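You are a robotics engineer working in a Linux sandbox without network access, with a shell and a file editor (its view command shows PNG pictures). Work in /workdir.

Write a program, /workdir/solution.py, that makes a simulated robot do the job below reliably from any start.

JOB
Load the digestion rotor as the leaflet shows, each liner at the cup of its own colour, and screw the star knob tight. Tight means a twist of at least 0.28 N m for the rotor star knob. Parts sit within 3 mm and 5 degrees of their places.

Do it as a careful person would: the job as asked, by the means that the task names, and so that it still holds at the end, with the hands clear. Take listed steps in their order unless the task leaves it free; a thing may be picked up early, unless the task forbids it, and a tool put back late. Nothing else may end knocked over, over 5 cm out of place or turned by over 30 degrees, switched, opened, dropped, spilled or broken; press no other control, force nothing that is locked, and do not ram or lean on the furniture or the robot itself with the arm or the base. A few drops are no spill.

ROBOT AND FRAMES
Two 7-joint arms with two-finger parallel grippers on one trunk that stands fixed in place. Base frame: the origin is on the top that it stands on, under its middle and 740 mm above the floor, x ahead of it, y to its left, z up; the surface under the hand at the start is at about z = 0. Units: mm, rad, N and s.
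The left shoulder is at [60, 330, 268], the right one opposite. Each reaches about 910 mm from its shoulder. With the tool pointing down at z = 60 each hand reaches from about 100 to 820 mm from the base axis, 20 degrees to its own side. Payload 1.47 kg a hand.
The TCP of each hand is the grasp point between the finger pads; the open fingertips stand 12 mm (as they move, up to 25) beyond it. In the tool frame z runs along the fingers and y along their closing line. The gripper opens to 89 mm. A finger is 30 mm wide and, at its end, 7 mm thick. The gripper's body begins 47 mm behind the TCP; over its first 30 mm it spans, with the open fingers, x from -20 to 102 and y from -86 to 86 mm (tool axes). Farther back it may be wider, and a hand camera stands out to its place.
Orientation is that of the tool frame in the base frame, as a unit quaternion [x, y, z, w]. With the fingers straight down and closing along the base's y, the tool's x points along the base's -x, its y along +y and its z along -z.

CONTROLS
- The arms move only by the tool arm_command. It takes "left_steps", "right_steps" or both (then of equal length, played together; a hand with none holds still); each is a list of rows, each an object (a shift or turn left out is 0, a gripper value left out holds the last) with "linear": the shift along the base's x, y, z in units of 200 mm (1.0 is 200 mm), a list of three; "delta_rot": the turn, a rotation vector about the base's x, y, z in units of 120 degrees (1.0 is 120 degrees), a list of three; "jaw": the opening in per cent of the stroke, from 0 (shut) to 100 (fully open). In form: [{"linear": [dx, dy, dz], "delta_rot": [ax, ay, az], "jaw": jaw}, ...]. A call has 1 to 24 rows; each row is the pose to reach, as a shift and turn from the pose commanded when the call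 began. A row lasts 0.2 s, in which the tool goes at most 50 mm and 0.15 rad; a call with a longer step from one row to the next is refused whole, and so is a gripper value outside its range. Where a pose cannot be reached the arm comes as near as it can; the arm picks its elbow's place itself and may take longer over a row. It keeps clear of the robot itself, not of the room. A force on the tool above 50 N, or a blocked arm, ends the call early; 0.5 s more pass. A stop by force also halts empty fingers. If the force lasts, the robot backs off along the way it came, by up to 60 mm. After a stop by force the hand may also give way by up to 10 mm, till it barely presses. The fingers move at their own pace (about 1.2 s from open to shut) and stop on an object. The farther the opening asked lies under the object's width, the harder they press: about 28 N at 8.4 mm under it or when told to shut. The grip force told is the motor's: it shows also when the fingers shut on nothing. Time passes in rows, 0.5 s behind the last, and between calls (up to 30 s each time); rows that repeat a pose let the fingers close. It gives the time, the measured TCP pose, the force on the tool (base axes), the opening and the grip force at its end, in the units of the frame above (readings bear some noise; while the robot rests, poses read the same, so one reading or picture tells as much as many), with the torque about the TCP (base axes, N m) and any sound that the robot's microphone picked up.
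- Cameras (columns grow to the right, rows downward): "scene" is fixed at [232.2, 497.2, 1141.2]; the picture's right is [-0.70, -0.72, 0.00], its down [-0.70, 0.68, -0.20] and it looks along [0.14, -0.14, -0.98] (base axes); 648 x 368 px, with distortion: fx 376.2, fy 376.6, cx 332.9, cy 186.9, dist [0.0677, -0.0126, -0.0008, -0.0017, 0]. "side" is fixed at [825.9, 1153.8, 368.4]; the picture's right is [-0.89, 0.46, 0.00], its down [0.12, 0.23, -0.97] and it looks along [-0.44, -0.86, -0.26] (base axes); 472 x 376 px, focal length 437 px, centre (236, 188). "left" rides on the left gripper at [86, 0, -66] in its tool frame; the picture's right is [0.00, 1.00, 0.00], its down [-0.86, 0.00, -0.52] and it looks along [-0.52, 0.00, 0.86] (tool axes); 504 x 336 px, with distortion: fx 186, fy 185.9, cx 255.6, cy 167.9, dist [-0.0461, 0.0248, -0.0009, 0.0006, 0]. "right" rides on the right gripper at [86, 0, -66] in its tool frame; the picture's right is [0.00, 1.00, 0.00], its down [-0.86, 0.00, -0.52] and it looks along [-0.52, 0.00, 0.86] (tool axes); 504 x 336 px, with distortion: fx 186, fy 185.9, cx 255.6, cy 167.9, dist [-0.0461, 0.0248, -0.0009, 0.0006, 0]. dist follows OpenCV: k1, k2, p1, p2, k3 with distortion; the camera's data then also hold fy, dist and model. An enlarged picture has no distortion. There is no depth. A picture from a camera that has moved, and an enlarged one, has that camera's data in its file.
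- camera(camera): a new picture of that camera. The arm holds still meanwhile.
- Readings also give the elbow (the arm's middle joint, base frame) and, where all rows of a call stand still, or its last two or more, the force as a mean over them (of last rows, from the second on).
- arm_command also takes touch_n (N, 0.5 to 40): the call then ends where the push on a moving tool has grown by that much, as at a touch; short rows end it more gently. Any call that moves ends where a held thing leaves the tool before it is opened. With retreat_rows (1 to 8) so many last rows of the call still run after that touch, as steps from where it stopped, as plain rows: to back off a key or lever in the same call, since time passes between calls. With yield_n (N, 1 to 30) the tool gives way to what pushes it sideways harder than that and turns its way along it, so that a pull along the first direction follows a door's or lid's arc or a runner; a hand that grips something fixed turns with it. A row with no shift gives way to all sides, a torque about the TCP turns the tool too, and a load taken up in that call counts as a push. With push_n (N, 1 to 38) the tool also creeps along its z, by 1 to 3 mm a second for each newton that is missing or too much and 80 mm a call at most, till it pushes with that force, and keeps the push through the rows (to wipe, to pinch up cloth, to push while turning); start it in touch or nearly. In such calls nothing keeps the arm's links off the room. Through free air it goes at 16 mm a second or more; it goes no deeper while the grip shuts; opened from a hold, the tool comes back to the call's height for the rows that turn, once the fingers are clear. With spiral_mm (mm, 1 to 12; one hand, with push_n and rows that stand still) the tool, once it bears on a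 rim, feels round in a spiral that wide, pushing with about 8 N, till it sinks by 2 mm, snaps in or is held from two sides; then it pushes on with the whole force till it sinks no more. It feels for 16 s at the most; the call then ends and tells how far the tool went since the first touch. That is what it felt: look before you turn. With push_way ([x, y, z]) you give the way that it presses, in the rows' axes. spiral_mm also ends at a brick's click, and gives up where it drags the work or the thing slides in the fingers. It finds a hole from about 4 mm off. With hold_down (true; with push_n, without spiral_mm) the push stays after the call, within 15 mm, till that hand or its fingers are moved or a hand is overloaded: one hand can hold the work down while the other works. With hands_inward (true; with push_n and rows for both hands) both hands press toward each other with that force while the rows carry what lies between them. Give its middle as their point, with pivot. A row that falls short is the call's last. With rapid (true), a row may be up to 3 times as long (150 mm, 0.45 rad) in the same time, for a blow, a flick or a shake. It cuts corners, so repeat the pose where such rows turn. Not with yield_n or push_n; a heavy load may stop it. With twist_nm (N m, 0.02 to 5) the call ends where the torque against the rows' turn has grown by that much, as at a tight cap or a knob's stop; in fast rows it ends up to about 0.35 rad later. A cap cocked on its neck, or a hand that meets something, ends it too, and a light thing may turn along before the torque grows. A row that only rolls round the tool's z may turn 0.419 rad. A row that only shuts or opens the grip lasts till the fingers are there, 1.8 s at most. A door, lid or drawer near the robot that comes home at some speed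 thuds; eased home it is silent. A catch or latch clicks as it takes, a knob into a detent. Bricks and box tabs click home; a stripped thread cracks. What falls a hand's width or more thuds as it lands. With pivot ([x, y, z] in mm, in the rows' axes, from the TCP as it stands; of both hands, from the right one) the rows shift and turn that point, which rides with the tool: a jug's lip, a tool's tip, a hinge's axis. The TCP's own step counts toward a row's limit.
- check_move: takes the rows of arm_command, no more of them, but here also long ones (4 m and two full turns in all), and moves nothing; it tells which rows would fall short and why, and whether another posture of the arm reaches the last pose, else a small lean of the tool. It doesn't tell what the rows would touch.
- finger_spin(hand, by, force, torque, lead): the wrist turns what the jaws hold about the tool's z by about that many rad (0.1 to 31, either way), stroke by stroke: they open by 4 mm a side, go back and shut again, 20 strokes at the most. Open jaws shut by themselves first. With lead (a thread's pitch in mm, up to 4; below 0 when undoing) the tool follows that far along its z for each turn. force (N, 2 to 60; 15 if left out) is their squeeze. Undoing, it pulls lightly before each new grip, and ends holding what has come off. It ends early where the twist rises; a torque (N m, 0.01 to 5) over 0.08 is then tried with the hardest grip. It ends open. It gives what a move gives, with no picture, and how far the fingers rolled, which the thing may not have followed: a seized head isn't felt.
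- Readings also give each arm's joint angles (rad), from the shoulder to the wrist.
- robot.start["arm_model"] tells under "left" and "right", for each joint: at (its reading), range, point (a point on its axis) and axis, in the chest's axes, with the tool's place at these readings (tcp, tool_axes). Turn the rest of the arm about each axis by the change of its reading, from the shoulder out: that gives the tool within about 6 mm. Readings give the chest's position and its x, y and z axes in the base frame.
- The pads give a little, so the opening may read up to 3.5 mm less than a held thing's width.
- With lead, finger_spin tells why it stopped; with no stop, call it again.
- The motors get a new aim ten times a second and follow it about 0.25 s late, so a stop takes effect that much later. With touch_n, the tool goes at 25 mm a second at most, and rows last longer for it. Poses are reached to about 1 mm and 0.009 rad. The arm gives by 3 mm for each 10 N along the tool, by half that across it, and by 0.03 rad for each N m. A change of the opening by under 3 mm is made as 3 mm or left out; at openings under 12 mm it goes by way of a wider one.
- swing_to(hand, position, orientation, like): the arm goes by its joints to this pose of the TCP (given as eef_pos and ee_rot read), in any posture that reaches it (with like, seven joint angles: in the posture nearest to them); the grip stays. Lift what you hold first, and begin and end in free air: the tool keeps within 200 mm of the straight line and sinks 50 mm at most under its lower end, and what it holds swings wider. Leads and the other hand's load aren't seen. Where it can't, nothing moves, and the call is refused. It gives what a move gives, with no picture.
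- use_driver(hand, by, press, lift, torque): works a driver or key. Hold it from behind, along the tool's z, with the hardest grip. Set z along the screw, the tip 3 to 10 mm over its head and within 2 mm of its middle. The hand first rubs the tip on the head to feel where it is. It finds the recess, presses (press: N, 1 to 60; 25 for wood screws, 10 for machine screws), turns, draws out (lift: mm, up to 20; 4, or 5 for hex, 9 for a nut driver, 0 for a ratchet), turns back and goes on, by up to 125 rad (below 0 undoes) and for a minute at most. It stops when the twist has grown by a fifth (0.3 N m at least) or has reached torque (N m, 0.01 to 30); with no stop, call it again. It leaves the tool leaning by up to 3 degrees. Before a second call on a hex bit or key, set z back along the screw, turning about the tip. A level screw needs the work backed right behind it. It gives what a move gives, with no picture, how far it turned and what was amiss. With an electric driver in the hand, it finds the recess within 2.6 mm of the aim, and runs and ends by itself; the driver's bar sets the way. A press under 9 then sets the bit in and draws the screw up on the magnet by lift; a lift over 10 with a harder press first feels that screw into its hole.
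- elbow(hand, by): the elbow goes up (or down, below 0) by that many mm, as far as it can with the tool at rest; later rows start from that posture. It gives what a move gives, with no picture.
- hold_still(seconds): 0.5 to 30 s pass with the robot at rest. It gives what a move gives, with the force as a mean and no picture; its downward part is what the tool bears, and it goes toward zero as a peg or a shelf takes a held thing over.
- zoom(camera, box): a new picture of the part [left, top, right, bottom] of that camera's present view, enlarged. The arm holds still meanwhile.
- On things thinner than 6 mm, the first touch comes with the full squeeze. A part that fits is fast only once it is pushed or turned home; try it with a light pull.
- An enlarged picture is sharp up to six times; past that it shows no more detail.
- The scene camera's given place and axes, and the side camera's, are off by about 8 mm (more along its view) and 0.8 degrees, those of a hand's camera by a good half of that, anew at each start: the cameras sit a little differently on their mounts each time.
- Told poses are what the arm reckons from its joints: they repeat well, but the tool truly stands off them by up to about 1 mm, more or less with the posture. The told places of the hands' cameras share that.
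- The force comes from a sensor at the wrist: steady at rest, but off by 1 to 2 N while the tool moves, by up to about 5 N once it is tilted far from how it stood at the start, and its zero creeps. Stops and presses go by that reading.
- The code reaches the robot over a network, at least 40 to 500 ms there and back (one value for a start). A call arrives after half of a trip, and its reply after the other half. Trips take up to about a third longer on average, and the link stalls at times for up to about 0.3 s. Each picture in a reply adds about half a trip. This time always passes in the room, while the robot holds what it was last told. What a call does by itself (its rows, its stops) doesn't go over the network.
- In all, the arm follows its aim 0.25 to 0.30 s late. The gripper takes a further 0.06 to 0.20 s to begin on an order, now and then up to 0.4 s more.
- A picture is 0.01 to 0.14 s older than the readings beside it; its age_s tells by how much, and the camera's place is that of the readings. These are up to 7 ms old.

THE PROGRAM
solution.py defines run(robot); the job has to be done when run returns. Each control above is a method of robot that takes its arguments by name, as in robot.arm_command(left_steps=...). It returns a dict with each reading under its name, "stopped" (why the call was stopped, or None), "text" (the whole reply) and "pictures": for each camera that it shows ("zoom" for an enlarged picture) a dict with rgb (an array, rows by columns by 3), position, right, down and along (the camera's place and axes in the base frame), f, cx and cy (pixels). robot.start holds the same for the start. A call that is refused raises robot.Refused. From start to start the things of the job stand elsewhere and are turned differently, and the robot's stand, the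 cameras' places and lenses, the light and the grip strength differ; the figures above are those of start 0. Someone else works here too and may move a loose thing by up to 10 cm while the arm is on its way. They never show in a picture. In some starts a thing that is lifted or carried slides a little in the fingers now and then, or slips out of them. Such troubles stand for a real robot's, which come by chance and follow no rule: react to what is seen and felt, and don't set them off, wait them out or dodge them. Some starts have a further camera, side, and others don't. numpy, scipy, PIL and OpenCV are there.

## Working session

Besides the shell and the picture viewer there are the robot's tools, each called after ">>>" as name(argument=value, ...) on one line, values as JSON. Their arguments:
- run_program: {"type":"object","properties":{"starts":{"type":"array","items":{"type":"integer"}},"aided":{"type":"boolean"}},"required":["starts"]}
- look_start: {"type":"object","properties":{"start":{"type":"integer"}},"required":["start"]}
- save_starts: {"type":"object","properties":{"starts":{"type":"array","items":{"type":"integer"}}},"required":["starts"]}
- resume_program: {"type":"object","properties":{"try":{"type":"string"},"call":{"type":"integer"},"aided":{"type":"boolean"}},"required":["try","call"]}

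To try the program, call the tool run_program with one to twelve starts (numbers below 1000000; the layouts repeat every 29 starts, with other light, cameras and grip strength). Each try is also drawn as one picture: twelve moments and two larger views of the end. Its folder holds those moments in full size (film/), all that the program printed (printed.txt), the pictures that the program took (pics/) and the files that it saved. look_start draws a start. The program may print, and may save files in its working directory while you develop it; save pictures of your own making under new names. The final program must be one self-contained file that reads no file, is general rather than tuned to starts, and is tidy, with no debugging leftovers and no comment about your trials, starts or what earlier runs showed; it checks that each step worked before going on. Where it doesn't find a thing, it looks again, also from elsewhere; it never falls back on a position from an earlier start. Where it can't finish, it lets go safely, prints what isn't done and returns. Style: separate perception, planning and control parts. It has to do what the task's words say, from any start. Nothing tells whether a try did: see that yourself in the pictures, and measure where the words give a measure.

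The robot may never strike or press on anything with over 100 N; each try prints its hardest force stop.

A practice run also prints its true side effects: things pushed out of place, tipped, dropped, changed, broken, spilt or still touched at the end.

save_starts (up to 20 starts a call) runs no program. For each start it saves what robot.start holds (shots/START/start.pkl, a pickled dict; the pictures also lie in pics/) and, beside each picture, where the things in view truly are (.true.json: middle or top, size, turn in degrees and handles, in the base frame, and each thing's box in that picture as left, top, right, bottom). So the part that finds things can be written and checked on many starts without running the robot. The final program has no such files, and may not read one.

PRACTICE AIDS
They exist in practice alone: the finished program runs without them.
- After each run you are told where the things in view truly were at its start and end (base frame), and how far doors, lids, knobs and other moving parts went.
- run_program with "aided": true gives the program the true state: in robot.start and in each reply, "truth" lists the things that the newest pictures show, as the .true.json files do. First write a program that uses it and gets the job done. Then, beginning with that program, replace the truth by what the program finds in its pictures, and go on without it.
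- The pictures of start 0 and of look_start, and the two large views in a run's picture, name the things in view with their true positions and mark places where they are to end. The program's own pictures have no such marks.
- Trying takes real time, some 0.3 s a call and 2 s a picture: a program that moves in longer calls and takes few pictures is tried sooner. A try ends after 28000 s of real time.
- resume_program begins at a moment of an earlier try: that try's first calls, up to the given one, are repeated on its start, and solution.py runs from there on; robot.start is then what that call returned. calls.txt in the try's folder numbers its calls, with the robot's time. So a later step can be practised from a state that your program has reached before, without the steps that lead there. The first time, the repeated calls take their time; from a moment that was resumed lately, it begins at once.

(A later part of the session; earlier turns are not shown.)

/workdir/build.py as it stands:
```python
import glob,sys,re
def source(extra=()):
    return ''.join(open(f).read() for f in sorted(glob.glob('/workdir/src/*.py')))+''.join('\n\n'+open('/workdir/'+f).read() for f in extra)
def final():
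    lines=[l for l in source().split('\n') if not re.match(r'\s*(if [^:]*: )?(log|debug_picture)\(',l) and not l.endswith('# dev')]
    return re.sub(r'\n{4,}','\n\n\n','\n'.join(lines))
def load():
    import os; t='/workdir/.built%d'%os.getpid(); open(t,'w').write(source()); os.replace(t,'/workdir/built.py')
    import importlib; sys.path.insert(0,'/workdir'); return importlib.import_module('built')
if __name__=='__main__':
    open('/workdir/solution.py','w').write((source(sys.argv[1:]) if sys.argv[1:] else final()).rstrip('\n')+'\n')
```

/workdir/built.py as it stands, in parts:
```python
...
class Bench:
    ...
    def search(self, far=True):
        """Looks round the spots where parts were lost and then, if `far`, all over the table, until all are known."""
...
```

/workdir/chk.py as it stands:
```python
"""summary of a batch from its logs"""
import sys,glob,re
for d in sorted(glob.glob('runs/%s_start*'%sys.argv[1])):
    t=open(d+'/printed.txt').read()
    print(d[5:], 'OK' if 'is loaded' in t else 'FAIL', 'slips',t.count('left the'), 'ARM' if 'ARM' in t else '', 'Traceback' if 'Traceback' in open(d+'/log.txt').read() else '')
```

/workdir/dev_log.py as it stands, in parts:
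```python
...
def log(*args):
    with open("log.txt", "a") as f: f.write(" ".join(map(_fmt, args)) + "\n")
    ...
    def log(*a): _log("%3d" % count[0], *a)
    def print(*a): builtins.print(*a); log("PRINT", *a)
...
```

```bash
cd /workdir && grep -n "choice\|set down\|pick \|PRINT" runs/079_start340/log.txt | cut -c1-190
```

```text
41: 31 choice left -4.31 False
49: 38 pick sleeve None [405.09 -40.93  19.04] moved [-0.24  0.03  0.49] 0.88 [ -0.86 473.55  40.51   0.52  -0.     0.52   0.  ]
56: 47 set down sleeve [325.   -8.5  20. ] 90.00 [ -0.86 469.58  40.09   0.51  -0.     0.52   0.  ]
76: 61 choice left -10.56 False
83: 67 pick sleeve None [403.01 -39.52  19.09] moved [-0.17  0.39 -0.6 ] 0.86 [ -0.86 471.    40.39   0.51  -0.     0.52   0.  ]
89: 76 set down sleeve [363.5 -48.5  20. ] 90.00 [ -0.85 525.66  41.07   0.5    0.     0.52   0.  ]
108: 90 choice right -29.16 False
123:103 pick sleeve None [364.77 -48.99  19.08] moved [ 0.25 -0.02 -1.18] 0.86 [  0.63 443.67  38.23  -0.98   0.     0.26  -0.  ]
129:112 set down sleeve [ 294.5 -368.    20. ] 90.00 [ -0.32 277.95  39.3   -0.72   0.     0.25  -0.  ]
145:124 choice right -3.92 False
149:128 pick sleeve None [ 337.95 -441.44   19.43] moved [ 1.23 -0.01 -0.4 ] 0.81 [ -0.36 293.25  40.03  -0.68   0.     0.79  -0.  ]
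155:137 set down sleeve [ 506.12 -275.4    -0.  ] 0.00 [  0.16 441.79  77.74  -1.21   0.    -0.79   0.  ]
161:144 choice right 9.31 True
163:147 pick sleeve None [ 505.69 -275.26    0.  ] moved [-0.45  0.14  0.  ] 0.93 [  0.12 448.97  63.66  -0.12   0.     0.    -0.  ]
186:166 PRINT Stopped because test over. Not done: liner at the yellow cup, liner at the green cup, liner at the red cup, liner at the blue cup, lid at the yellow cup, lid at the green cup, 
```

```bash
cd /workdir && grep -n "MOST_LEAN" src/*.py | head; python3 - <<'EOF'
import glob,re
from collections import Counter
c=Counter()
for f in sorted(glob.glob('runs/0[4-7]*/log.txt')):
    if '076_start340' in f: continue
    last=None
    for l in open(f):
        w=l.split()
        if len(w)<3: continue
        if w[1]=='choice': ch=(w[2],float(w[3]))
        if w[1]=='pick':
            m=re.findall(r'\[(.*?)\]',l); p=[float(x) for x in m[0].split()]; pol=[float(x) for x in m[-1].split()]
            last=(w[2],p[2],(pol[4]**2+pol[5]**2+pol[6]**2)**.5,ch)
        if w[1]=='set' and last and last[0] in('sleeve','liner') and 8<last[1]<24:
            m=re.search(r'\] ([\d.]+) \[',l)
            print(f[5:-8],last[0],round(last[2],2),last[3],'->',m.group(1))
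EOF
```

```text
src/e_planning.py:16:MOST_LEAN = np.radians(77)
src/e_planning.py:278:            if -tool.R[2, 2] > np.cos(MOST_LEAN) and drop < (0.1 if held.kind.long else 8.0):
041_start137 liner 0.52 ('right', -24.35) -> 90.00
041_start137 liner 0.26 ('right', 5.7) -> 0.00
041_start164 sleeve 0.79 ('left', 1.99) -> 0.00
052_start173 sleeve 0.52 ('left', 7.68) -> 0.00
053_start177 liner 0.0 ('left', -22.73) -> 90.00
053_start177 liner 0.52 ('left', 8.4) -> 0.00
058_start212 liner 0.52 ('left', -24.73) -> 90.00
058_start212 liner 0.26 ('left', 6.8) -> 0.00
058_start229 sleeve 0.52 ('left', 0.99) -> 0.00
058_start229 liner 0.26 ('left', 2.82) -> 0.00
059_start238 sleeve 0.79 ('left', -3.32) -> 0.00
059_start250 sleeve 0.0 ('left', -23.2) -> 90.00
059_start250 sleeve 0.52 ('left', 5.1) -> 0.00
062_start268 sleeve 0.79 ('left', -0.98) -> 0.00
062_start278 liner 0.26 ('left', -38.44) -> 90.00
062_start278 liner 0.79 ('left', 0.22) -> 0.00
062_start278 liner 0.26 ('left', -23.38) -> 0.00
062_start283 liner 0.0 ('right', -49.94) -> 90.00
062_start283 liner 0.79 ('left', -0.01) -> 0.00
062_start283 liner 0.0 ('left', -23.9) -> 90.00
062_start283 liner 0.79 ('left', -4.22) -> 0.00
062_start283 liner 0.79 ('left', -4.22) -> 0.00
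064_start284 liner 0.52 ('left', 2.28) -> 0.00
064_start284 liner 0.79 ('left', -19.66) -> 0.00
065_start295 sleeve 0.79 ('right', -6.83) -> 0.00
065_start299 sleeve 0.0 ('left', -0.22) -> 0.00
065_start299 liner 0.0 ('left', -30.07) -> 90.00
065_start299 liner 0.79 ('left', -1.0) -> 0.00
065_start299 liner 0.79 ('left', -1.0) -> 0.00Traceback (most recent call last):
  File "<stdin>", line 10, in <module>
IndexError: list index out of range
```

```bash
cd /workdir && python3 build.py && awk 'length>120' solution.py; python3 lint.py; python3 build.py dev_log.py
```

```text
unused []
undefined []
```

>>> run_program(starts=[347,348,349,350,351,352,353,354,355,356,357,358])

```text
start 347: the program ran to its end; ended at 708 s after 458 calls; force stops 0; side effects: none; picture: runs/080_start347/film.png
truly, at the start (base frame, mm): digestion rotor middle [320.0, 174.0, 84.0], turned -133.0 degrees; pressure sleeve middle [633.0, 272.0, 42.0], turned 23.0 degrees; red banded liner middle [314.0, -170.0, 52.0], turned -180.0 degrees; liner lid middle [424.0, 506.0, 14.0], turned -124.0 degrees; pressure sleeve middle [756.0, 370.0, 42.0], turned -79.0 degrees; yellow banded liner middle [271.0, 30.0, 52.0], turned 149.0 degrees; liner lid middle [507.0, 144.0, 14.0], turned -133.0 degrees; pressure sleeve middle [403.0, 399.0, 42.0], turned 42.0 degrees; green banded liner middle [309.0, -44.0, 52.0], turned -79.0 degrees; liner lid middle [320.0, 402.0, 14.0], turned -43.0 degrees; pressure sleeve middle [529.0, 325.0, 42.0], turned -169.0 degrees; blue banded liner middle [106.0, 97.0, 52.0], turned -79.0 degrees; liner lid middle [183.0, 289.0, 14.0], turned 115.0 degrees; rotor clamping cross middle [616.0, 570.0, 15.0], turned -138.0 degrees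; rotor star knob middle [206.0, -122.0, 11.0], turned 117.0 degrees; leaflet middle [577.0, 12.0, 133.0], turned -135.0 degrees
truly, at the end (base frame, mm): digestion rotor middle [320.0, 174.0, 84.0], turned -133.0 degrees; pressure sleeve middle [318.0, 230.0, 56.0], turned 106.0 degrees; red banded liner middle [318.0, 230.0, 66.0], turned -177.0 degrees; liner lid middle [264.0, 171.0, 124.0], turned 108.0 degrees; pressure sleeve middle [376.0, 175.0, 56.0], turned 112.0 degrees; yellow banded liner middle [264.0, 172.0, 66.0], turned 60.0 degrees; liner lid middle [321.0, 117.0, 124.0], turned 169.0 degrees; pressure sleeve middle [264.0, 172.0, 56.0], turned -120.0 degrees; green banded liner middle [321.0, 117.0, 66.0], turned -80.0 degrees; liner lid middle [318.0, 230.0, 124.0], turned -21.0 degrees; pressure sleeve middle [321.0, 117.0, 56.0], turned 113.0 degrees; blue banded liner middle [376.0, 174.0, 66.0], turned -24.0 degrees; liner lid middle [376.0, 174.0, 124.0], turned 87.0 degrees; rotor clamping cross middle [320.0, 173.0, 138.0], turned 137.0 degrees; rotor star knob middle [320.0, 174.0, 164.0], turned 154.0 degrees
The rotor is loaded and the knob tightened to 0.45 N m.
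real 618 s, cpu 39 s, calls 458

start 348: the program ran to its end; ended at 670 s after 441 calls; force stops 0; side effects: none; picture: runs/080_start348/film.png
truly, at the start (base frame, mm): digestion rotor middle [406.0, 163.0, 84.0], turned 47.0 degrees; pressure sleeve middle [552.0, 249.0, 42.0], turned -98.0 degrees; red banded liner middle [303.0, 27.0, 52.0], turned 50.0 degrees; liner lid middle [488.0, 283.0, 14.0], turned -3.0 degrees; pressure sleeve middle [302.0, 374.0, 42.0], turned -142.0 degrees; yellow banded liner middle [229.0, 87.0, 52.0], turned -11.0 degrees; liner lid middle [419.0, 478.0, 14.0], turned 6.0 degrees; pressure sleeve middle [450.0, 351.0, 42.0], turned -161.0 degrees; green banded liner middle [277.0, -40.0, 52.0], turned -52.0 degrees; liner lid middle [206.0, 327.0, 14.0], turned 115.0 degrees; pressure sleeve middle [725.0, 315.0, 42.0], turned -88.0 degrees; blue banded liner middle [143.0, 120.0, 52.0], turned 31.0 degrees; liner lid middle [280.0, 224.0, 14.0], turned 34.0 degrees; rotor clamping cross middle [706.0, 495.0, 15.0], turned 27.0 degrees; rotor star knob middle [183.0, -108.0, 11.0], turned 150.0 degrees; leaflet middle [552.0, -7.0, 133.0], turned -137.0 degrees
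truly, at the end (base frame, mm): digestion rotor middle [406.0, 163.0, 84.0], turned 47.0 degrees; pressure sleeve middle [350.0, 160.0, 56.0], turned 137.0 degrees; red banded liner middle [409.0, 106.0, 66.0], turned 45.0 degrees; liner lid middle [351.0, 160.0, 124.0], turned -101.0 degrees; pressure sleeve middle [408.0, 106.0, 56.0], turned 153.0 degrees; yellow banded liner middle [462.0, 164.0, 66.0], turned 25.0 degrees; liner lid middle [404.0, 218.0, 124.0], turned 29.0 degrees; pressure sleeve middle [404.0, 218.0, 56.0], turned -68.0 degrees; green banded liner middle [404.0, 218.0, 66.0], turned 69.0 degrees; liner lid middle [463.0, 164.0, 124.0], turned 87.0 degrees; pressure sleeve middle [462.0, 164.0, 56.0], turned -115.0 degrees; blue banded liner middle [351.0, 160.0, 66.0], turned -40.0 degrees; liner lid middle [408.0, 106.0, 124.0], turned 73.0 degrees; rotor clamping cross middle [406.0, 163.0, 138.0], turned -43.0 degrees; rotor star knob middle [406.0, 163.0, 164.0], turned -167.0 degrees
The rotor is loaded and the knob tightened to 0.49 N m.
real 581 s, cpu 37 s, calls 441

start 349: the program ran to its end; ended at 751 s after 493 calls; force stops 0; side effects: none; picture: runs/080_start349/film.png
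truly, at the start (base frame, mm): digestion rotor middle [336.0, 193.0, 84.0], turned -132.0 degrees; pressure sleeve middle [496.0, 238.0, 42.0], turned -4.0 degrees; red banded liner middle [236.0, -89.0, 52.0], turned 44.0 degrees; liner lid middle [356.0, 376.0, 14.0], turned 165.0 degrees; pressure sleeve middle [533.0, 303.0, 42.0], turned -30.0 degrees; yellow banded liner middle [215.0, 96.0, 52.0], turned -148.0 degrees; liner lid middle [438.0, 307.0, 14.0], turned -30.0 degrees; pressure sleeve middle [542.0, 187.0, 42.0], turned 139.0 degrees; green banded liner middle [123.0, 57.0, 52.0], turned -40.0 degrees; liner lid middle [390.0, 59.0, 14.0], turned 121.0 degrees; pressure sleeve middle [337.0, 451.0, 42.0], turned -69.0 degrees; blue banded liner middle [114.0, 133.0, 52.0], turned -116.0 degrees; liner lid middle [153.0, 222.0, 14.0], turned 66.0 degrees; rotor clamping cross middle [479.0, 631.0, 15.0], turned 141.0 degrees; rotor star knob middle [241.0, 17.0, 11.0], turned 155.0 degrees; leaflet middle [546.0, -8.0, 133.0], turned -135.0 degrees
truly, at the end (base frame, mm): digestion rotor middle [334.0, 193.0, 84.0], turned -133.0 degrees; pressure sleeve middle [336.0, 137.0, 56.0], turned -43.0 degrees; red banded liner middle [333.0, 249.0, 66.0], turned 75.0 degrees; liner lid middle [333.0, 249.0, 124.0], turned -174.0 degrees; pressure sleeve middle [278.0, 191.0, 56.0], turned 171.0 degrees; yellow banded liner middle [278.0, 192.0, 66.0], turned 124.0 degrees; liner lid middle [278.0, 191.0, 124.0], turned -129.0 degrees; pressure sleeve middle [391.0, 194.0, 56.0], turned 110.0 degrees; green banded liner middle [337.0, 136.0, 66.0], turned -20.0 degrees; liner lid middle [336.0, 137.0, 124.0], turned 136.0 degrees; pressure sleeve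 middle [333.0, 249.0, 56.0], turned -8.0 degrees; blue banded liner middle [391.0, 194.0, 66.0], turned -66.0 degrees; liner lid middle [391.0, 195.0, 124.0], turned 88.0 degrees; rotor clamping cross middle [334.0, 193.0, 138.0], turned 47.0 degrees; rotor star knob middle [334.0, 193.0, 164.0], turned -146.0 degrees
lid at the yellow cup: the part is no longer where it was
The rotor is loaded and the knob tightened to 0.47 N m.
real 674 s, cpu 80 s, calls 493

start 350: the program ran to its end; ended at 555 s after 380 calls; force stops 0; side effects: none; picture: runs/080_start350/film.png
truly, at the start (base frame, mm): digestion rotor middle [339.0, 198.0, 84.0], turned -135.0 degrees; pressure sleeve middle [267.0, 48.0, 42.0], turned 168.0 degrees; red banded liner middle [271.0, -95.0, 52.0], turned 158.0 degrees; liner lid middle [272.0, 341.0, 14.0], turned 38.0 degrees; pressure sleeve middle [301.0, 503.0, 42.0], turned -25.0 degrees; yellow banded liner middle [217.0, 104.0, 52.0], turned -4.0 degrees; liner lid middle [507.0, 274.0, 14.0], turned 132.0 degrees; pressure sleeve middle [445.0, 303.0, 42.0], turned -81.0 degrees; green banded liner middle [317.0, -45.0, 52.0], turned 24.0 degrees; liner lid middle [163.0, 254.0, 14.0], turned -144.0 degrees; pressure sleeve middle [526.0, 426.0, 42.0], turned 159.0 degrees; blue banded liner middle [106.0, 193.0, 52.0], turned -5.0 degrees; liner lid middle [24.0, -95.0, 14.0], turned 34.0 degrees; rotor clamping cross middle [721.0, 415.0, 15.0], turned 31.0 degrees; rotor star knob middle [142.0, -45.0, 11.0], turned -79.0 degrees; leaflet middle [558.0, 2.0, 133.0], turned -134.0 degrees
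truly, at the end (base frame, mm): digestion rotor middle [339.0, 198.0, 84.0], turned -135.0 degrees; pressure sleeve middle [339.0, 255.0, 56.0], turned -82.0 degrees; red banded liner middle [339.0, 255.0, 66.0], turned -162.0 degrees; liner lid middle [340.0, 255.0, 124.0], turned 58.0 degrees; pressure sleeve middle [339.0, 142.0, 56.0], turned -135.0 degrees; yellow banded liner middle [284.0, 199.0, 66.0], turned -97.0 degrees; liner lid middle [284.0, 199.0, 124.0], turned 32.0 degrees; pressure sleeve middle [396.0, 198.0, 56.0], turned -111.0 degrees; green banded liner middle [340.0, 142.0, 66.0], turned 46.0 degrees; liner lid middle [340.0, 142.0, 124.0], turned -134.0 degrees; pressure sleeve middle [284.0, 199.0, 56.0], turned -1.0 degrees; blue banded liner middle [396.0, 198.0, 66.0], turned 47.0 degrees; liner lid middle [-34.0, -72.0, 14.0], turned 32.0 degrees; rotor clamping cross middle [721.0, 415.0, 15.0], turned 31.0 degrees; rotor star knob middle [142.0, -45.0, 11.0], turned -79.0 degrees
lid at the green cup: the part is no longer where it was
lid at the blue cup: there is no free way
lid at the blue cup: there is no free way
lid at the blue cup: there is no free way
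lid at the blue cup: there is no free way
lid at the blue cup: there is no free way
lid at the blue cup: there is no free way
lid at the blue cup: there is no free way
lid at the blue cup: there is no free way
lid at the blue cup: there is no free way
lid at the blue cup: there is no free way
Stopped because 10 tries at one step failed. Not done: lid at the blue cup, cross, knob, tightening the knob.
real 466 s, cpu 74 s, calls 380

start 351: the program ran to its end; ended at 702 s after 445 calls; force stops 0; side effects: none; picture: runs/080_start351/film.png
truly, at the start (base frame, mm): digestion rotor middle [339.0, 198.0, 84.0], turned -135.0 degrees; pressure sleeve middle [319.0, 436.0, 42.0], turned 86.0 degrees; red banded liner middle [193.0, -14.0, 52.0], turned 94.0 degrees; liner lid middle [399.0, 346.0, 14.0], turned 152.0 degrees; pressure sleeve middle [387.0, 481.0, 42.0], turned -102.0 degrees; yellow banded liner middle [269.0, 50.0, 52.0], turned 16.0 degrees; liner lid middle [142.0, 196.0, 14.0], turned 92.0 degrees; pressure sleeve middle [487.0, 340.0, 42.0], turned -98.0 degrees; green banded liner middle [335.0, 18.0, 52.0], turned 132.0 degrees; liner lid middle [396.0, 51.0, 14.0], turned 94.0 degrees; pressure sleeve middle [523.0, 266.0, 42.0], turned -66.0 degrees; blue banded liner middle [161.0, 68.0, 52.0], turned 166.0 degrees; liner lid middle [457.0, 116.0, 14.0], turned -74.0 degrees; rotor clamping cross middle [631.0, 401.0, 15.0], turned -18.0 degrees; rotor star knob middle [107.0, -77.0, 11.0], turned -36.0 degrees; leaflet middle [540.0, -17.0, 133.0], turned -133.0 degrees
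truly, at the end (base frame, mm): digestion rotor middle [339.0, 198.0, 84.0], turned -135.0 degrees; pressure sleeve middle [396.0, 197.0, 56.0], turned 65.0 degrees; red banded liner middle [340.0, 254.0, 66.0], turned -136.0 degrees; liner lid middle [339.0, 141.0, 124.0], turned 122.0 degrees; pressure sleeve middle [340.0, 254.0, 56.0], turned -42.0 degrees; yellow banded liner middle [283.0, 198.0, 66.0], turned -71.0 degrees; liner lid middle [396.0, 197.0, 124.0], turned 131.0 degrees; pressure sleeve middle [339.0, 142.0, 56.0], turned 172.0 degrees; green banded liner middle [339.0, 141.0, 66.0], turned 126.0 degrees; liner lid middle [283.0, 197.0, 124.0], turned -26.0 degrees; pressure sleeve middle [283.0, 198.0, 56.0], turned 163.0 degrees; blue banded liner middle [396.0, 197.0, 66.0], turned -146.0 degrees; liner lid middle [339.0, 254.0, 124.0], turned -45.0 degrees; rotor clamping cross middle [340.0, 198.0, 138.0], turned -45.0 degrees; rotor star knob middle [339.0, 198.0, 164.0], turned 7.0 degrees
The rotor is loaded and the knob tightened to 0.46 N m.
real 610 s, cpu 38 s, calls 445

start 352: the program ran to its end; ended at 1181 s after 590 calls; force stops 0; side effects: none; picture: runs/080_start352/film.png
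truly, at the start (base frame, mm): digestion rotor middle [263.0, 273.0, 84.0], turned 152.0 degrees; pressure sleeve middle [559.0, 261.0, 42.0], turned 129.0 degrees; red banded liner middle [95.0, -30.0, 52.0], turned 14.0 degrees; liner lid middle [455.0, 187.0, 14.0], turned -34.0 degrees; pressure sleeve middle [481.0, 125.0, 42.0], turned -132.0 degrees; yellow banded liner middle [140.0, 132.0, 52.0], turned 84.0 degrees; liner lid middle [489.0, 237.0, 14.0], turned -40.0 degrees; pressure sleeve middle [414.0, 477.0, 42.0], turned -141.0 degrees; green banded liner middle [277.0, -21.0, 52.0], turned -131.0 degrees; liner lid middle [402.0, 68.0, 14.0], turned -89.0 degrees; pressure sleeve middle [345.0, 119.0, 42.0], turned 149.0 degrees; blue banded liner middle [175.0, 21.0, 52.0], turned -97.0 degrees; liner lid middle [204.0, 83.0, 14.0], turned -169.0 degrees; rotor clamping cross middle [502.0, 378.0, 15.0], turned 25.0 degrees; rotor star knob middle [158.0, -89.0, 11.0], turned -35.0 degrees; leaflet middle [487.0, -63.0, 133.0], turned -135.0 degrees
truly, at the end (base frame, mm): digestion rotor middle [263.0, 272.0, 84.0], turned 149.0 degrees; pressure sleeve middle [275.0, 218.0, 56.0], turned 103.0 degrees; red banded liner middle [317.0, 286.0, 66.0], turned 28.0 degrees; liner lid middle [317.0, 285.0, 124.0], turned -32.0 degrees; pressure sleeve middle [208.0, 259.0, 56.0], turned 91.0 degrees; yellow banded liner middle [250.0, 327.0, 66.0], turned -138.0 degrees; liner lid middle [276.0, 218.0, 124.0], turned -57.0 degrees; pressure sleeve middle [317.0, 286.0, 56.0], turned -148.0 degrees; green banded liner middle [208.0, 259.0, 66.0], turned 60.0 degrees; liner lid middle [208.0, 259.0, 124.0], turned 164.0 degrees; pressure sleeve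 middle [250.0, 327.0, 56.0], turned -108.0 degrees; blue banded liner middle [275.0, 218.0, 66.0], turned -67.0 degrees; liner lid middle [250.0, 327.0, 124.0], turned -66.0 degrees; rotor clamping cross middle [263.0, 273.0, 138.0], turned -31.0 degrees; rotor star knob middle [263.0, 272.0, 164.0], turned 50.0 degrees
liner at the green cup: a move was stopped: stopped in row 6 (left hand): the held thing left the tool; the commanded pose is now the measured one
liner at the green cup: a move was stopped: stopped (right hand): the held thing left the tool; the commanded pose is now the measured one
The rotor is loaded and the knob tightened to 0.46 N m.
real 857 s, cpu 109 s, calls 590

start 353: the program ran to its end; ended at 786 s after 490 calls; force stops 0; side effects: none; picture: runs/080_start353/film.png
truly, at the start (base frame, mm): digestion rotor middle [273.0, 273.0, 84.0], turned -37.0 degrees; pressure sleeve middle [444.0, 191.0, 42.0], turned -41.0 degrees; red banded liner middle [299.0, -135.0, 52.0], turned 17.0 degrees; liner lid middle [495.0, 394.0, 14.0], turned 142.0 degrees; pressure sleeve middle [394.0, 420.0, 42.0], turned -157.0 degrees; yellow banded liner middle [230.0, 16.0, 52.0], turned -136.0 degrees; liner lid middle [414.0, 100.0, 14.0], turned 135.0 degrees; pressure sleeve middle [476.0, 303.0, 42.0], turned -126.0 degrees; green banded liner middle [341.0, 24.0, 52.0], turned 2.0 degrees; liner lid middle [366.0, 147.0, 14.0], turned -35.0 degrees; pressure sleeve middle [736.0, 240.0, 42.0], turned 134.0 degrees; blue banded liner middle [182.0, -25.0, 52.0], turned 49.0 degrees; liner lid middle [117.0, 193.0, 14.0], turned -104.0 degrees; rotor clamping cross middle [760.0, 418.0, 15.0], turned 116.0 degrees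; rotor star knob middle [162.0, -134.0, 11.0], turned 6.0 degrees; leaflet middle [547.0, 14.0, 133.0], turned -137.0 degrees
truly, at the end (base frame, mm): digestion rotor middle [273.0, 273.0, 84.0], turned -37.0 degrees; pressure sleeve middle [266.0, 328.0, 56.0], turned 38.0 degrees; red banded liner middle [217.0, 265.0, 66.0], turned 113.0 degrees; liner lid middle [281.0, 218.0, 124.0], turned 100.0 degrees; pressure sleeve middle [218.0, 266.0, 56.0], turned 100.0 degrees; yellow banded liner middle [281.0, 218.0, 66.0], turned -22.0 degrees; liner lid middle [266.0, 328.0, 124.0], turned 154.0 degrees; pressure sleeve middle [280.0, 218.0, 56.0], turned 151.0 degrees; green banded liner middle [329.0, 281.0, 66.0], turned -39.0 degrees; liner lid middle [218.0, 266.0, 124.0], turned -97.0 degrees; pressure sleeve middle [328.0, 280.0, 56.0], turned 109.0 degrees; blue banded liner middle [266.0, 328.0, 66.0], turned -91.0 degrees; liner lid middle [329.0, 280.0, 124.0], turned -36.0 degrees; rotor clamping cross middle [273.0, 273.0, 138.0], turned -127.0 degrees; rotor star knob middle [273.0, 273.0, 164.0], turned 94.0 degrees
The rotor is loaded and the knob tightened to 0.44 N m.
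real 680 s, cpu 66 s, calls 490

start 354: the program ran to its end; ended at 765 s after 455 calls; force stops 0; side effects: none; picture: runs/080_start354/film.png
truly, at the start (base frame, mm): digestion rotor middle [333.0, 281.0, 84.0], turned -4.0 degrees; pressure sleeve middle [94.0, 245.0, 42.0], turned 168.0 degrees; red banded liner middle [402.0, 52.0, 52.0], turned -44.0 degrees; liner lid middle [201.0, 568.0, 14.0], turned 46.0 degrees; pressure sleeve middle [166.0, 312.0, 42.0], turned -7.0 degrees; yellow banded liner middle [337.0, 112.0, 52.0], turned -136.0 degrees; liner lid middle [163.0, 227.0, 14.0], turned 8.0 degrees; pressure sleeve middle [258.0, 460.0, 42.0], turned -120.0 degrees; green banded liner middle [405.0, 137.0, 52.0], turned -53.0 degrees; liner lid middle [71.0, 154.0, 14.0], turned 60.0 degrees; pressure sleeve middle [510.0, 554.0, 42.0], turned -63.0 degrees; blue banded liner middle [268.0, 60.0, 52.0], turned -174.0 degrees; liner lid middle [457.0, -62.0, 14.0], turned 103.0 degrees; rotor clamping cross middle [248.0, 680.0, 15.0], turned -89.0 degrees; rotor star knob middle [230.0, -28.0, 11.0], turned -87.0 degrees; weighing paper box middle [628.0, -320.0, 25.0], turned -84.0 degrees
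truly, at the end (base frame, mm): digestion rotor middle [333.0, 281.0, 84.0], turned -4.0 degrees; pressure sleeve middle [376.0, 318.0, 56.0], turned -111.0 degrees; red banded liner middle [291.0, 245.0, 66.0], turned -105.0 degrees; liner lid middle [297.0, 323.0, 124.0], turned 57.0 degrees; pressure sleeve middle [370.0, 239.0, 56.0], turned -6.0 degrees; yellow banded liner middle [370.0, 239.0, 66.0], turned -106.0 degrees; liner lid middle [370.0, 239.0, 124.0], turned 39.0 degrees; pressure sleeve middle [296.0, 323.0, 56.0], turned -59.0 degrees; green banded liner middle [375.0, 318.0, 66.0], turned -17.0 degrees; liner lid middle [376.0, 318.0, 124.0], turned 131.0 degrees; pressure sleeve middle [291.0, 245.0, 56.0], turned 138.0 degrees; blue banded liner middle [297.0, 323.0, 66.0], turned -31.0 degrees; liner lid middle [292.0, 244.0, 124.0], turned 84.0 degrees; rotor clamping cross middle [333.0, 281.0, 138.0], turned 177.0 degrees; rotor star knob middle [333.0, 281.0, 164.0], turned -22.0 degrees
The rotor is loaded and the knob tightened to 0.45 N m.
real 620 s, cpu 44 s, calls 455

start 355: the program ran to its end; ended at 857 s after 448 calls; force stops 0; side effects: none; picture: runs/080_start355/film.png
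truly, at the start (base frame, mm): digestion rotor middle [316.0, 218.0, 84.0], turned -134.0 degrees; pressure sleeve middle [475.0, 258.0, 42.0], turned -18.0 degrees; red banded liner middle [244.0, -77.0, 52.0], turned -40.0 degrees; liner lid middle [144.0, 202.0, 14.0], turned 0.0 degrees; pressure sleeve middle [495.0, 583.0, 42.0], turned 145.0 degrees; yellow banded liner middle [398.0, 52.0, 52.0], turned -145.0 degrees; liner lid middle [564.0, 216.0, 14.0], turned -47.0 degrees; pressure sleeve middle [526.0, 378.0, 42.0], turned -127.0 degrees; green banded liner middle [268.0, 60.0, 52.0], turned -161.0 degrees; liner lid middle [453.0, 359.0, 14.0], turned -137.0 degrees; pressure sleeve middle [297.0, 415.0, 42.0], turned 116.0 degrees; blue banded liner middle [210.0, 23.0, 52.0], turned -2.0 degrees; liner lid middle [19.0, 174.0, 14.0], turned 29.0 degrees; rotor clamping cross middle [636.0, 459.0, 15.0], turned -139.0 degrees; rotor star knob middle [160.0, 97.0, 11.0], turned 82.0 degrees; leaflet middle [591.0, 27.0, 133.0], turned -133.0 degrees
truly, at the end (base frame, mm): digestion rotor middle [316.0, 218.0, 84.0], turned -135.0 degrees; pressure sleeve middle [317.0, 162.0, 56.0], turned -58.0 degrees; red banded liner middle [316.0, 275.0, 66.0], turned 82.0 degrees; liner lid middle [316.0, 162.0, 124.0], turned 30.0 degrees; pressure sleeve middle [260.0, 218.0, 56.0], turned -25.0 degrees; yellow banded liner middle [260.0, 218.0, 66.0], turned 111.0 degrees; liner lid middle [260.0, 218.0, 124.0], turned -147.0 degrees; pressure sleeve middle [316.0, 274.0, 56.0], turned -46.0 degrees; green banded liner middle [317.0, 162.0, 66.0], turned 157.0 degrees; liner lid middle [317.0, 275.0, 124.0], turned -107.0 degrees; pressure sleeve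 middle [372.0, 219.0, 56.0], turned 97.0 degrees; blue banded liner middle [372.0, 218.0, 66.0], turned 37.0 degrees; liner lid middle [373.0, 218.0, 124.0], turned 127.0 degrees; rotor clamping cross middle [317.0, 219.0, 138.0], turned -135.0 degrees; rotor star knob middle [316.0, 218.0, 164.0], turned 162.0 degrees
The rotor is loaded and the knob tightened to 0.47 N m.
real 656 s, cpu 40 s, calls 448

start 356: the program ran to its end; ended at 713 s after 485 calls; force stops 0; side effects: none; picture: runs/080_start356/film.png
truly, at the start (base frame, mm): digestion rotor middle [348.0, 206.0, 84.0], turned -131.0 degrees; pressure sleeve middle [118.0, 213.0, 42.0], turned -32.0 degrees; red banded liner middle [194.0, -61.0, 52.0], turned -132.0 degrees; liner lid middle [665.0, 344.0, 14.0], turned -56.0 degrees; pressure sleeve middle [557.0, 395.0, 42.0], turned -90.0 degrees; yellow banded liner middle [232.0, 129.0, 52.0], turned -71.0 degrees; liner lid middle [324.0, 31.0, 14.0], turned -73.0 degrees; pressure sleeve middle [401.0, 413.0, 42.0], turned -140.0 degrees; green banded liner middle [247.0, 20.0, 52.0], turned 179.0 degrees; liner lid middle [56.0, 157.0, 14.0], turned -169.0 degrees; pressure sleeve middle [409.0, 62.0, 42.0], turned -27.0 degrees; blue banded liner middle [135.0, 83.0, 52.0], turned -71.0 degrees; liner lid middle [313.0, -44.0, 14.0], turned -142.0 degrees; rotor clamping cross middle [738.0, 529.0, 15.0], turned -93.0 degrees; rotor star knob middle [45.0, -79.0, 11.0], turned 40.0 degrees; leaflet middle [553.0, 2.0, 133.0], turned -133.0 degrees
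truly, at the end (base frame, mm): digestion rotor middle [348.0, 206.0, 84.0], turned -131.0 degrees; pressure sleeve middle [404.0, 210.0, 56.0], turned 11.0 degrees; red banded liner middle [345.0, 263.0, 66.0], turned 4.0 degrees; liner lid middle [292.0, 202.0, 124.0], turned -172.0 degrees; pressure sleeve middle [292.0, 202.0, 56.0], turned 113.0 degrees; yellow banded liner middle [292.0, 202.0, 66.0], turned -168.0 degrees; liner lid middle [352.0, 150.0, 124.0], turned -60.0 degrees; pressure sleeve middle [352.0, 150.0, 56.0], turned 153.0 degrees; green banded liner middle [352.0, 150.0, 66.0], turned -180.0 degrees; liner lid middle [404.0, 210.0, 124.0], turned -126.0 degrees; pressure sleeve middle [345.0, 263.0, 56.0], turned 156.0 degrees; blue banded liner middle [404.0, 210.0, 66.0], turned -21.0 degrees; liner lid middle [345.0, 263.0, 124.0], turned -29.0 degrees; rotor clamping cross middle [349.0, 206.0, 138.0], turned 139.0 degrees; rotor star knob middle [348.0, 206.0, 164.0], turned 92.0 degrees
The rotor is loaded and the knob tightened to 0.46 N m.
real 621 s, cpu 40 s, calls 485

start 357: the program ran to its end; ended at 1069 s after 643 calls; force stops 0; side effects: none; picture: runs/080_start357/film.png
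truly, at the start (base frame, mm): digestion rotor middle [308.0, 208.0, 84.0], turned -147.0 degrees; pressure sleeve middle [565.0, 362.0, 42.0], turned -98.0 degrees; red banded liner middle [275.0, -99.0, 52.0], turned 28.0 degrees; liner lid middle [460.0, 517.0, 14.0], turned -128.0 degrees; pressure sleeve middle [453.0, 329.0, 42.0], turned 44.0 degrees; yellow banded liner middle [251.0, 24.0, 52.0], turned -151.0 degrees; liner lid middle [458.0, 121.0, 14.0], turned -163.0 degrees; pressure sleeve middle [661.0, 366.0, 42.0], turned 56.0 degrees; green banded liner middle [183.0, -18.0, 52.0], turned 132.0 degrees; liner lid middle [500.0, 267.0, 14.0], turned -18.0 degrees; pressure sleeve middle [591.0, 244.0, 42.0], turned -125.0 degrees; blue banded liner middle [75.0, 69.0, 52.0], turned 107.0 degrees; liner lid middle [148.0, 107.0, 14.0], turned 155.0 degrees; rotor clamping cross middle [628.0, 541.0, 15.0], turned 156.0 degrees; rotor star knob middle [89.0, -160.0, 11.0], turned -6.0 degrees; leaflet middle [557.0, 0.0, 133.0], turned -135.0 degrees
truly, at the end (base frame, mm): digestion rotor middle [308.0, 208.0, 84.0], turned -148.0 degrees; pressure sleeve middle [321.0, 262.0, 56.0], turned -22.0 degrees; red banded liner middle [321.0, 262.0, 66.0], turned 35.0 degrees; liner lid middle [296.0, 153.0, 124.0], turned 121.0 degrees; pressure sleeve middle [253.0, 220.0, 56.0], turned 64.0 degrees; yellow banded liner middle [254.0, 220.0, 66.0], turned 107.0 degrees; liner lid middle [254.0, 219.0, 124.0], turned 85.0 degrees; pressure sleeve middle [296.0, 153.0, 56.0], turned 116.0 degrees; green banded liner middle [295.0, 153.0, 66.0], turned 135.0 degrees; liner lid middle [321.0, 262.0, 124.0], turned 1.0 degrees; pressure sleeve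 middle [362.0, 195.0, 56.0], turned 5.0 degrees; blue banded liner middle [362.0, 195.0, 66.0], turned 177.0 degrees; liner lid middle [363.0, 195.0, 124.0], turned -156.0 degrees; rotor clamping cross middle [309.0, 207.0, 138.0], turned 122.0 degrees; rotor star knob middle [308.0, 208.0, 164.0], turned 48.0 degrees
sleeve at the yellow cup: a move was stopped: stopped in row 6 (left hand): the held thing left the tool; the commanded pose is now the measured one
sleeve at the green cup: a move was stopped: stopped in row 4 (left hand): the held thing left the tool; the commanded pose is now the measured one
lid at the yellow cup: a move was stopped: stopped in row 9 (left hand): the held thing left the tool; the commanded pose is now the measured one
The rotor is loaded and the knob tightened to 0.46 N m.
real 842 s, cpu 110 s, calls 643

start 358: the program ran to its end; ended at 891 s after 484 calls; force stops 0; side effects: none; picture: runs/080_start358/film.png
truly, at the start (base frame, mm): digestion rotor middle [268.0, -314.0, 84.0], turned -85.0 degrees; pressure sleeve middle [55.0, -191.0, 42.0], turned -14.0 degrees; red banded liner middle [516.0, -553.0, 52.0], turned 91.0 degrees; liner lid middle [480.0, 27.0, 14.0], turned 24.0 degrees; pressure sleeve middle [441.0, -254.0, 42.0], turned -38.0 degrees; yellow banded liner middle [327.0, -488.0, 52.0], turned -135.0 degrees; liner lid middle [119.0, -125.0, 14.0], turned 67.0 degrees; pressure sleeve middle [402.0, -151.0, 42.0], turned -97.0 degrees; green banded liner middle [408.0, -521.0, 52.0], turned -70.0 degrees; liner lid middle [407.0, -408.0, 14.0], turned -27.0 degrees; pressure sleeve middle [222.0, -75.0, 42.0], turned 65.0 degrees; blue banded liner middle [246.0, -536.0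, 52.0], turned -107.0 degrees; liner lid middle [244.0, -605.0, 14.0], turned 75.0 degrees; rotor clamping cross middle [142.0, 82.0, 15.0], turned -20.0 degrees; rotor star knob middle [448.0, -665.0, 11.0], turned 23.0 degrees; leaflet middle [592.0, -295.0, 133.0], turned -92.0 degrees
truly, at the end (base frame, mm): digestion rotor middle [268.0, -315.0, 84.0], turned -86.0 degrees; pressure sleeve middle [231.0, -357.0, 56.0], turned 157.0 degrees; red banded liner middle [225.0, -278.0, 66.0], turned 152.0 degrees; liner lid middle [306.0, -273.0, 124.0], turned -6.0 degrees; pressure sleeve middle [310.0, -353.0, 56.0], turned -79.0 degrees; yellow banded liner middle [230.0, -358.0, 66.0], turned 137.0 degrees; liner lid middle [311.0, -352.0, 124.0], turned -15.0 degrees; pressure sleeve middle [305.0, -273.0, 56.0], turned -108.0 degrees; green banded liner middle [311.0, -353.0, 66.0], turned -50.0 degrees; liner lid middle [231.0, -358.0, 124.0], turned -88.0 degrees; pressure sleeve middle [226.0, -278.0, 56.0], turned 114.0 degrees; blue banded liner middle [305.0, -273.0, 66.0], turned -48.0 degrees; liner lid middle [226.0, -278.0, 124.0], turned -146.0 degrees; rotor clamping cross middle [269.0, -316.0, 138.0], turned -86.0 degrees; rotor star knob middle [268.0, -315.0, 164.0], turned 79.0 degrees
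The rotor is loaded and the knob tightened to 0.45 N m.
real 704 s, cpu 57 s, calls 484
```

```bash
cd /workdir && python3 chk.py 080; grep -n "" runs/080_start350/log.txt | cut -c1-200 | grep -v "   pic " | tail -130 | head -100
```

```text
080_start347 OK slips 0  
080_start348 OK slips 0  
080_start349 OK slips 0  
080_start350 FAIL slips 0  
080_start351 OK slips 0  
080_start352 OK slips 2  
080_start353 OK slips 0  
080_start354 OK slips 0  
080_start355 OK slips 0  
080_start356 OK slips 0  
080_start357 OK slips 3  
080_start358 OK slips 0  
268:247 held 0.75 shift [-0.1   0.36  1.84] turn [ 0.    0.11 -0.  ] gap 18.00
270:247 measure rotor 0.82 shift [ 0.9  -0.3  -0.03] top [ 0.9  -0.3  -0.03] tilt 0.00
272:249 held 0.74 shift [-0.05 -0.15 -0.31] turn [-0.03  0.05 -0.  ] gap 18.00
274:249 measure liner 0.93 shift [ 0.02 -0.96 -0.18] top [ 0.23 -0.26 -0.19] tilt 0.58
276:249   off [ 0.65 -0.39 41.98] 0.38 [ 0.79 -0.77 -0.25  2.77 -0.18  1.12 -1.06]
277:252     [call 252 arm_command] stopped in row 13 (left hand): the force on the tool changed by as much as was asked; the commanded pose now lies on the row's line, as far along as the tool got 
278:252   down True short 0.47 [ 0.19 -0.1   0.47] [0.2 0.  0.1] 18.00
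279:255 measure lid 0.87 shift [-0.06  0.31 -0.22] top [-0.03  0.37 -0.22] tilt 0.18
281:255   coloured True
282:255   seated lid at the yellow cup [0.29 0.34 0.8 ] 0.18
283:255 choice left 13.99 True
284:257 arrived left [ 0.16 -0.73 -0.21  2.81 -0.14  1.23  0.08] 
285:258 pick lid None [272.71 342.25   0.  ] moved [-0.85 -1.58  0.  ] 0.86 [  0.06 214.11  42.38  -0.06   0.     0.17  -0.  ]
286:262 confirm lid 0.81 [-0.09 -0.06 -0.3 ] 1.00
288:264 confirm lid 0.74 [-0.26 -0.26 -0.29] 0.92
290:265 gripped 18.00 23.8 [ 0.3  0.  -0.1]
291:267 put lid at the red cup 16.09 [ -0.26 291.55 153.36   0.6   -0.     0.17   0.  ]
292:268 arrived left [ 0.23 -0.49 -0.03  2.48  0.08  1.3   0.51] 
293:269 held 0.87 shift [-0.04  0.58 -0.23] turn [-0.02  0.03 -0.  ] gap 18.00
295:269 measure rotor 0.76 shift [-0.74  0.04 -0.15] top [-0.74  0.04 -0.15] tilt 0.00
297:271 held 0.88 shift [-0.06 -0.16  0.05] turn [-0.    0.04  0.  ] gap 18.00
299:271 measure liner 0.89 shift [ 1.12 -0.34 -0.43] top [ 0.22 -0.5  -0.43] tilt 0.40
301:271   off [ 0.27 -0.26 42.43] 0.31 [ 0.22 -0.46 -0.03  2.55  0.08  1.2   0.51]
302:274     [call 274 arm_command] stopped in row 12 (left hand): the force on the tool changed by as much as was asked; the commanded pose now lies on the row's line, as far along as the tool got 
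303:274   down True short -0.57 [ 0.2   0.07 -0.57] [0.2 0.2 0. ] 18.00
304:277 measure lid 0.90 shift [ 0.33  0.03 -0.42] top [ 0.31  0.04 -0.42] tilt 0.24
306:277   coloured True
307:277   seated lid at the red cup [ 0.5   0.32 -0.03] 0.24
308:277 choice left 8.75 True
309:280 arrived left [ 1.04 -0.09  0.61  2.32  0.06  0.89 -0.22] 
310:281 pick lid None [ 24.08 -94.97   0.  ] moved [-1.44 -2.8   0.08] 0.91 [ -1.66 426.5   39.98  -0.18   0.     0.     0.  ]
311:285 confirm lid 0.03 [3.  4.5 0. ] 1.00
313:285 TRACE 
314:285 PRINT lid at the green cup: the part is no longer where it was
315:288 gone lid [ 24.08 -94.97   0.  ] 0.05
316:289 found lid [-33.41 -72.02  13.88] 0.00 0.94 None True True 
317:289 choice left 5.03 True
318:291 arrived left [ 0.58 -0.92  0.1   2.89  0.03  1.51 -0.17] 
319:292 pick lid None [164.27 254.15   0.  ] moved [1.77 0.38 0.  ] 0.85 [ -0.64 134.01  43.95  -0.15  -0.     0.35  -0.  ]
320:296 confirm lid 0.84 [-0.47  0.14 -0.27] 1.00
322:298 confirm lid 0.64 [-0.54 -0.   -0.22] 0.96
324:299 gripped 17.70 23.7 [ 0.1 -0.1 -0.4]
325:301 put lid at the green cup 16.98 [ -0.59 342.7  153.83  -0.02   0.     0.35  -0.  ]
326:302 arrived left [ 0.47 -0.13  0.12  2.16  0.01  1.46 -0.03] 
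327:303 held 0.81 shift [ 0.39  0.38 -0.19] turn [-0.01 -0.03 -0.  ] gap 17.70
329:303 measure rotor 0.74 shift [-0.21  0.35  0.15] top [-0.21  0.35  0.15] tilt 0.00
331:305 held 0.79 shift [ 0.13  0.05 -0.33] turn [-0.05 -0.07 -0.  ] gap 17.70
333:305 measure liner 0.93 shift [ 1.26  1.03 -0.27] top [ 0.61  0.02 -0.27] tilt 0.36
335:305   off [ 0.03 -0.36 42.22] 0.13 [ 0.47 -0.1   0.13  2.21  0.01  1.38 -0.02]
336:308     [call 308 arm_command] stopped in row 13 (left hand): the force on the tool changed by as much as was asked; the commanded pose now lies on the row's line, as far along as the tool got 
337:308   down True short -0.97 [ 0.13 -0.15 -0.97] [0.1 0.3 0.1] 17.70
338:311 measure lid 0.90 shift [ 0.29  0.08 -0.37] top [ 0.27  0.   -0.37] tilt 0.23
340:311   coloured True
341:311   seated lid at the green cup [ 1.19 -0.52  0.19] 0.23
342:311 choice right -67.07 False
343:312 swung left [ 0.   -0.14 -0.02  2.02 -0.01  1.54 -0.01] [0.14 0.78 0.3 ]
344:313 swung left [-0.5  -0.14 -0.03  1.89 -0.01  1.61 -0.01] [-0.53  0.42 -0.06]
345:314 swung left [-1.04 -0.12 -0.01  1.75 -0.    1.68 -0.  ] [ 0.78 -0.28  0.08]
346:315 swung left [-1.59 -0.08  0.01  1.58  0.    1.75 -0.01] [ 0.31 -0.43  0.22]
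347:316 swung left [-1.79 -0.01 -0.3   1.38 -0.01  1.83 -0.  ] [-0.56 -1.37 -0.14]
348:317 swung left [-2.06  0.11 -0.63  1.12  0.07  1.93 -0.05] [ 0.71  0.6  -0.2 ]
349:317 arrived left [-2.06  0.11 -0.63  1.12  0.07  1.93 -0.05] 
350:318 swung right [ 0.7  -0.38  0.03  1.79  0.01  1.72  0.81] [0.23 0.63 0.11]
351:319 swung right [ 0.82 -0.02  0.09  1.71 -0.    1.46  1.51] [-0.3  -0.41 -0.59]
352:320 swung right [ 1.11  0.44 -0.04  1.36  0.02  1.35  2.19] [-0.1   0.22  0.  ]
353:320 arrived right [ 1.11  0.44 -0.04  1.36  0.02  1.35  2.19] cramped
354:321 sight rotor 0.86 [337.26 201.72   4.75] 0.01
355:322 arrived right [ 0.95  0.44  0.18  1.36 -0.08  1.35  0.8 ] 
356:323 sight rotor 0.86 [336.52 196.68   4.25] 0.01
357:324 arrived right [ 0.79  0.47  0.41  1.35 -0.18  1.36 -0.65] 
358:325 sight rotor 0.89 [341.64 196.1    4.06] 0.01
359:326 arrived right [ 0.65  0.5   0.6   1.35 -0.28  1.37 -2.04] 
360:327 sight rotor 0.87 [342.75 200.71   4.29] 0.01
361:327 calibration right [ 4.15 -2.97 -1.77] [-0.02 -3.86  2.35] 0.19 [0.86 0.86 0.89 0.87]
362:328 TRACE 
363:328 PRINT lid at the blue cup: there is no free way
364:331     [call 331 elbow] None 
365:331 TEXT right hand out of reach, approached as far as the arm can: row 1
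366:331 elbow raised 45.00 22.41 [ 0.86  0.45  0.3   1.36 -0.13  1.35 -2.12]
367:332 swung right [ 0.81  0.06  0.04  1.66  0.    1.42 -1.65] [ 0.13 -1.06  0.05]
368:333 swung right [ 0.67 -0.25 -0.04  1.79 -0.01  1.6  -1.09] [ 0.05 -0.79  0.3 ]
369:334 swung right [ 0.41 -0.48 -0.    1.76 -0.    1.86 -0.55] [-0.06 -0.21 -0.05]
370:335 swung right [ 0.17 -0.61 -0.    1.57  0.    2.17 -0.01] [-0.61 -0.79  0.3 ]
371:335 arrived right [ 0.17 -0.61 -0.    1.57  0.    2.17 -0.01] cramped
372:336 arrived left [-1.96  0.11 -0.56  1.12  0.07  1.93 -0.04] 
373:336 choice right -75.07 False
374:337 TRACE 
375:337 PRINT lid at the blue cup: there is no free way
376:340 arrived right [ 0.17 -0.6   0.    1.57  0.    2.18 -0.  ] 
377:341 arrived left [-1.95  0.11 -0.56  1.12  0.06  1.93 -0.04] 
378:341 choice right -83.07 False
379:342 TRACE 
380:342 PRINT lid at the blue cup: there is no free way
381:345 arrived right [ 0.17 -0.6   0.    1.57  0.    2.18  0.  ] 
382:346 arrived left [-1.95  0.11 -0.56  1.12  0.06  1.93 -0.04] 
383:346 choice right -91.07 False
384:347 TRACE 
385:347 PRINT lid at the blue cup: there is no free way
386:350 arrived right [ 0.17 -0.61  0.01  1.57 -0.01  2.17 -0.01] 
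387:351 arrived left [-1.95  0.11 -0.56  1.12  0.07  1.93 -0.04] 
```

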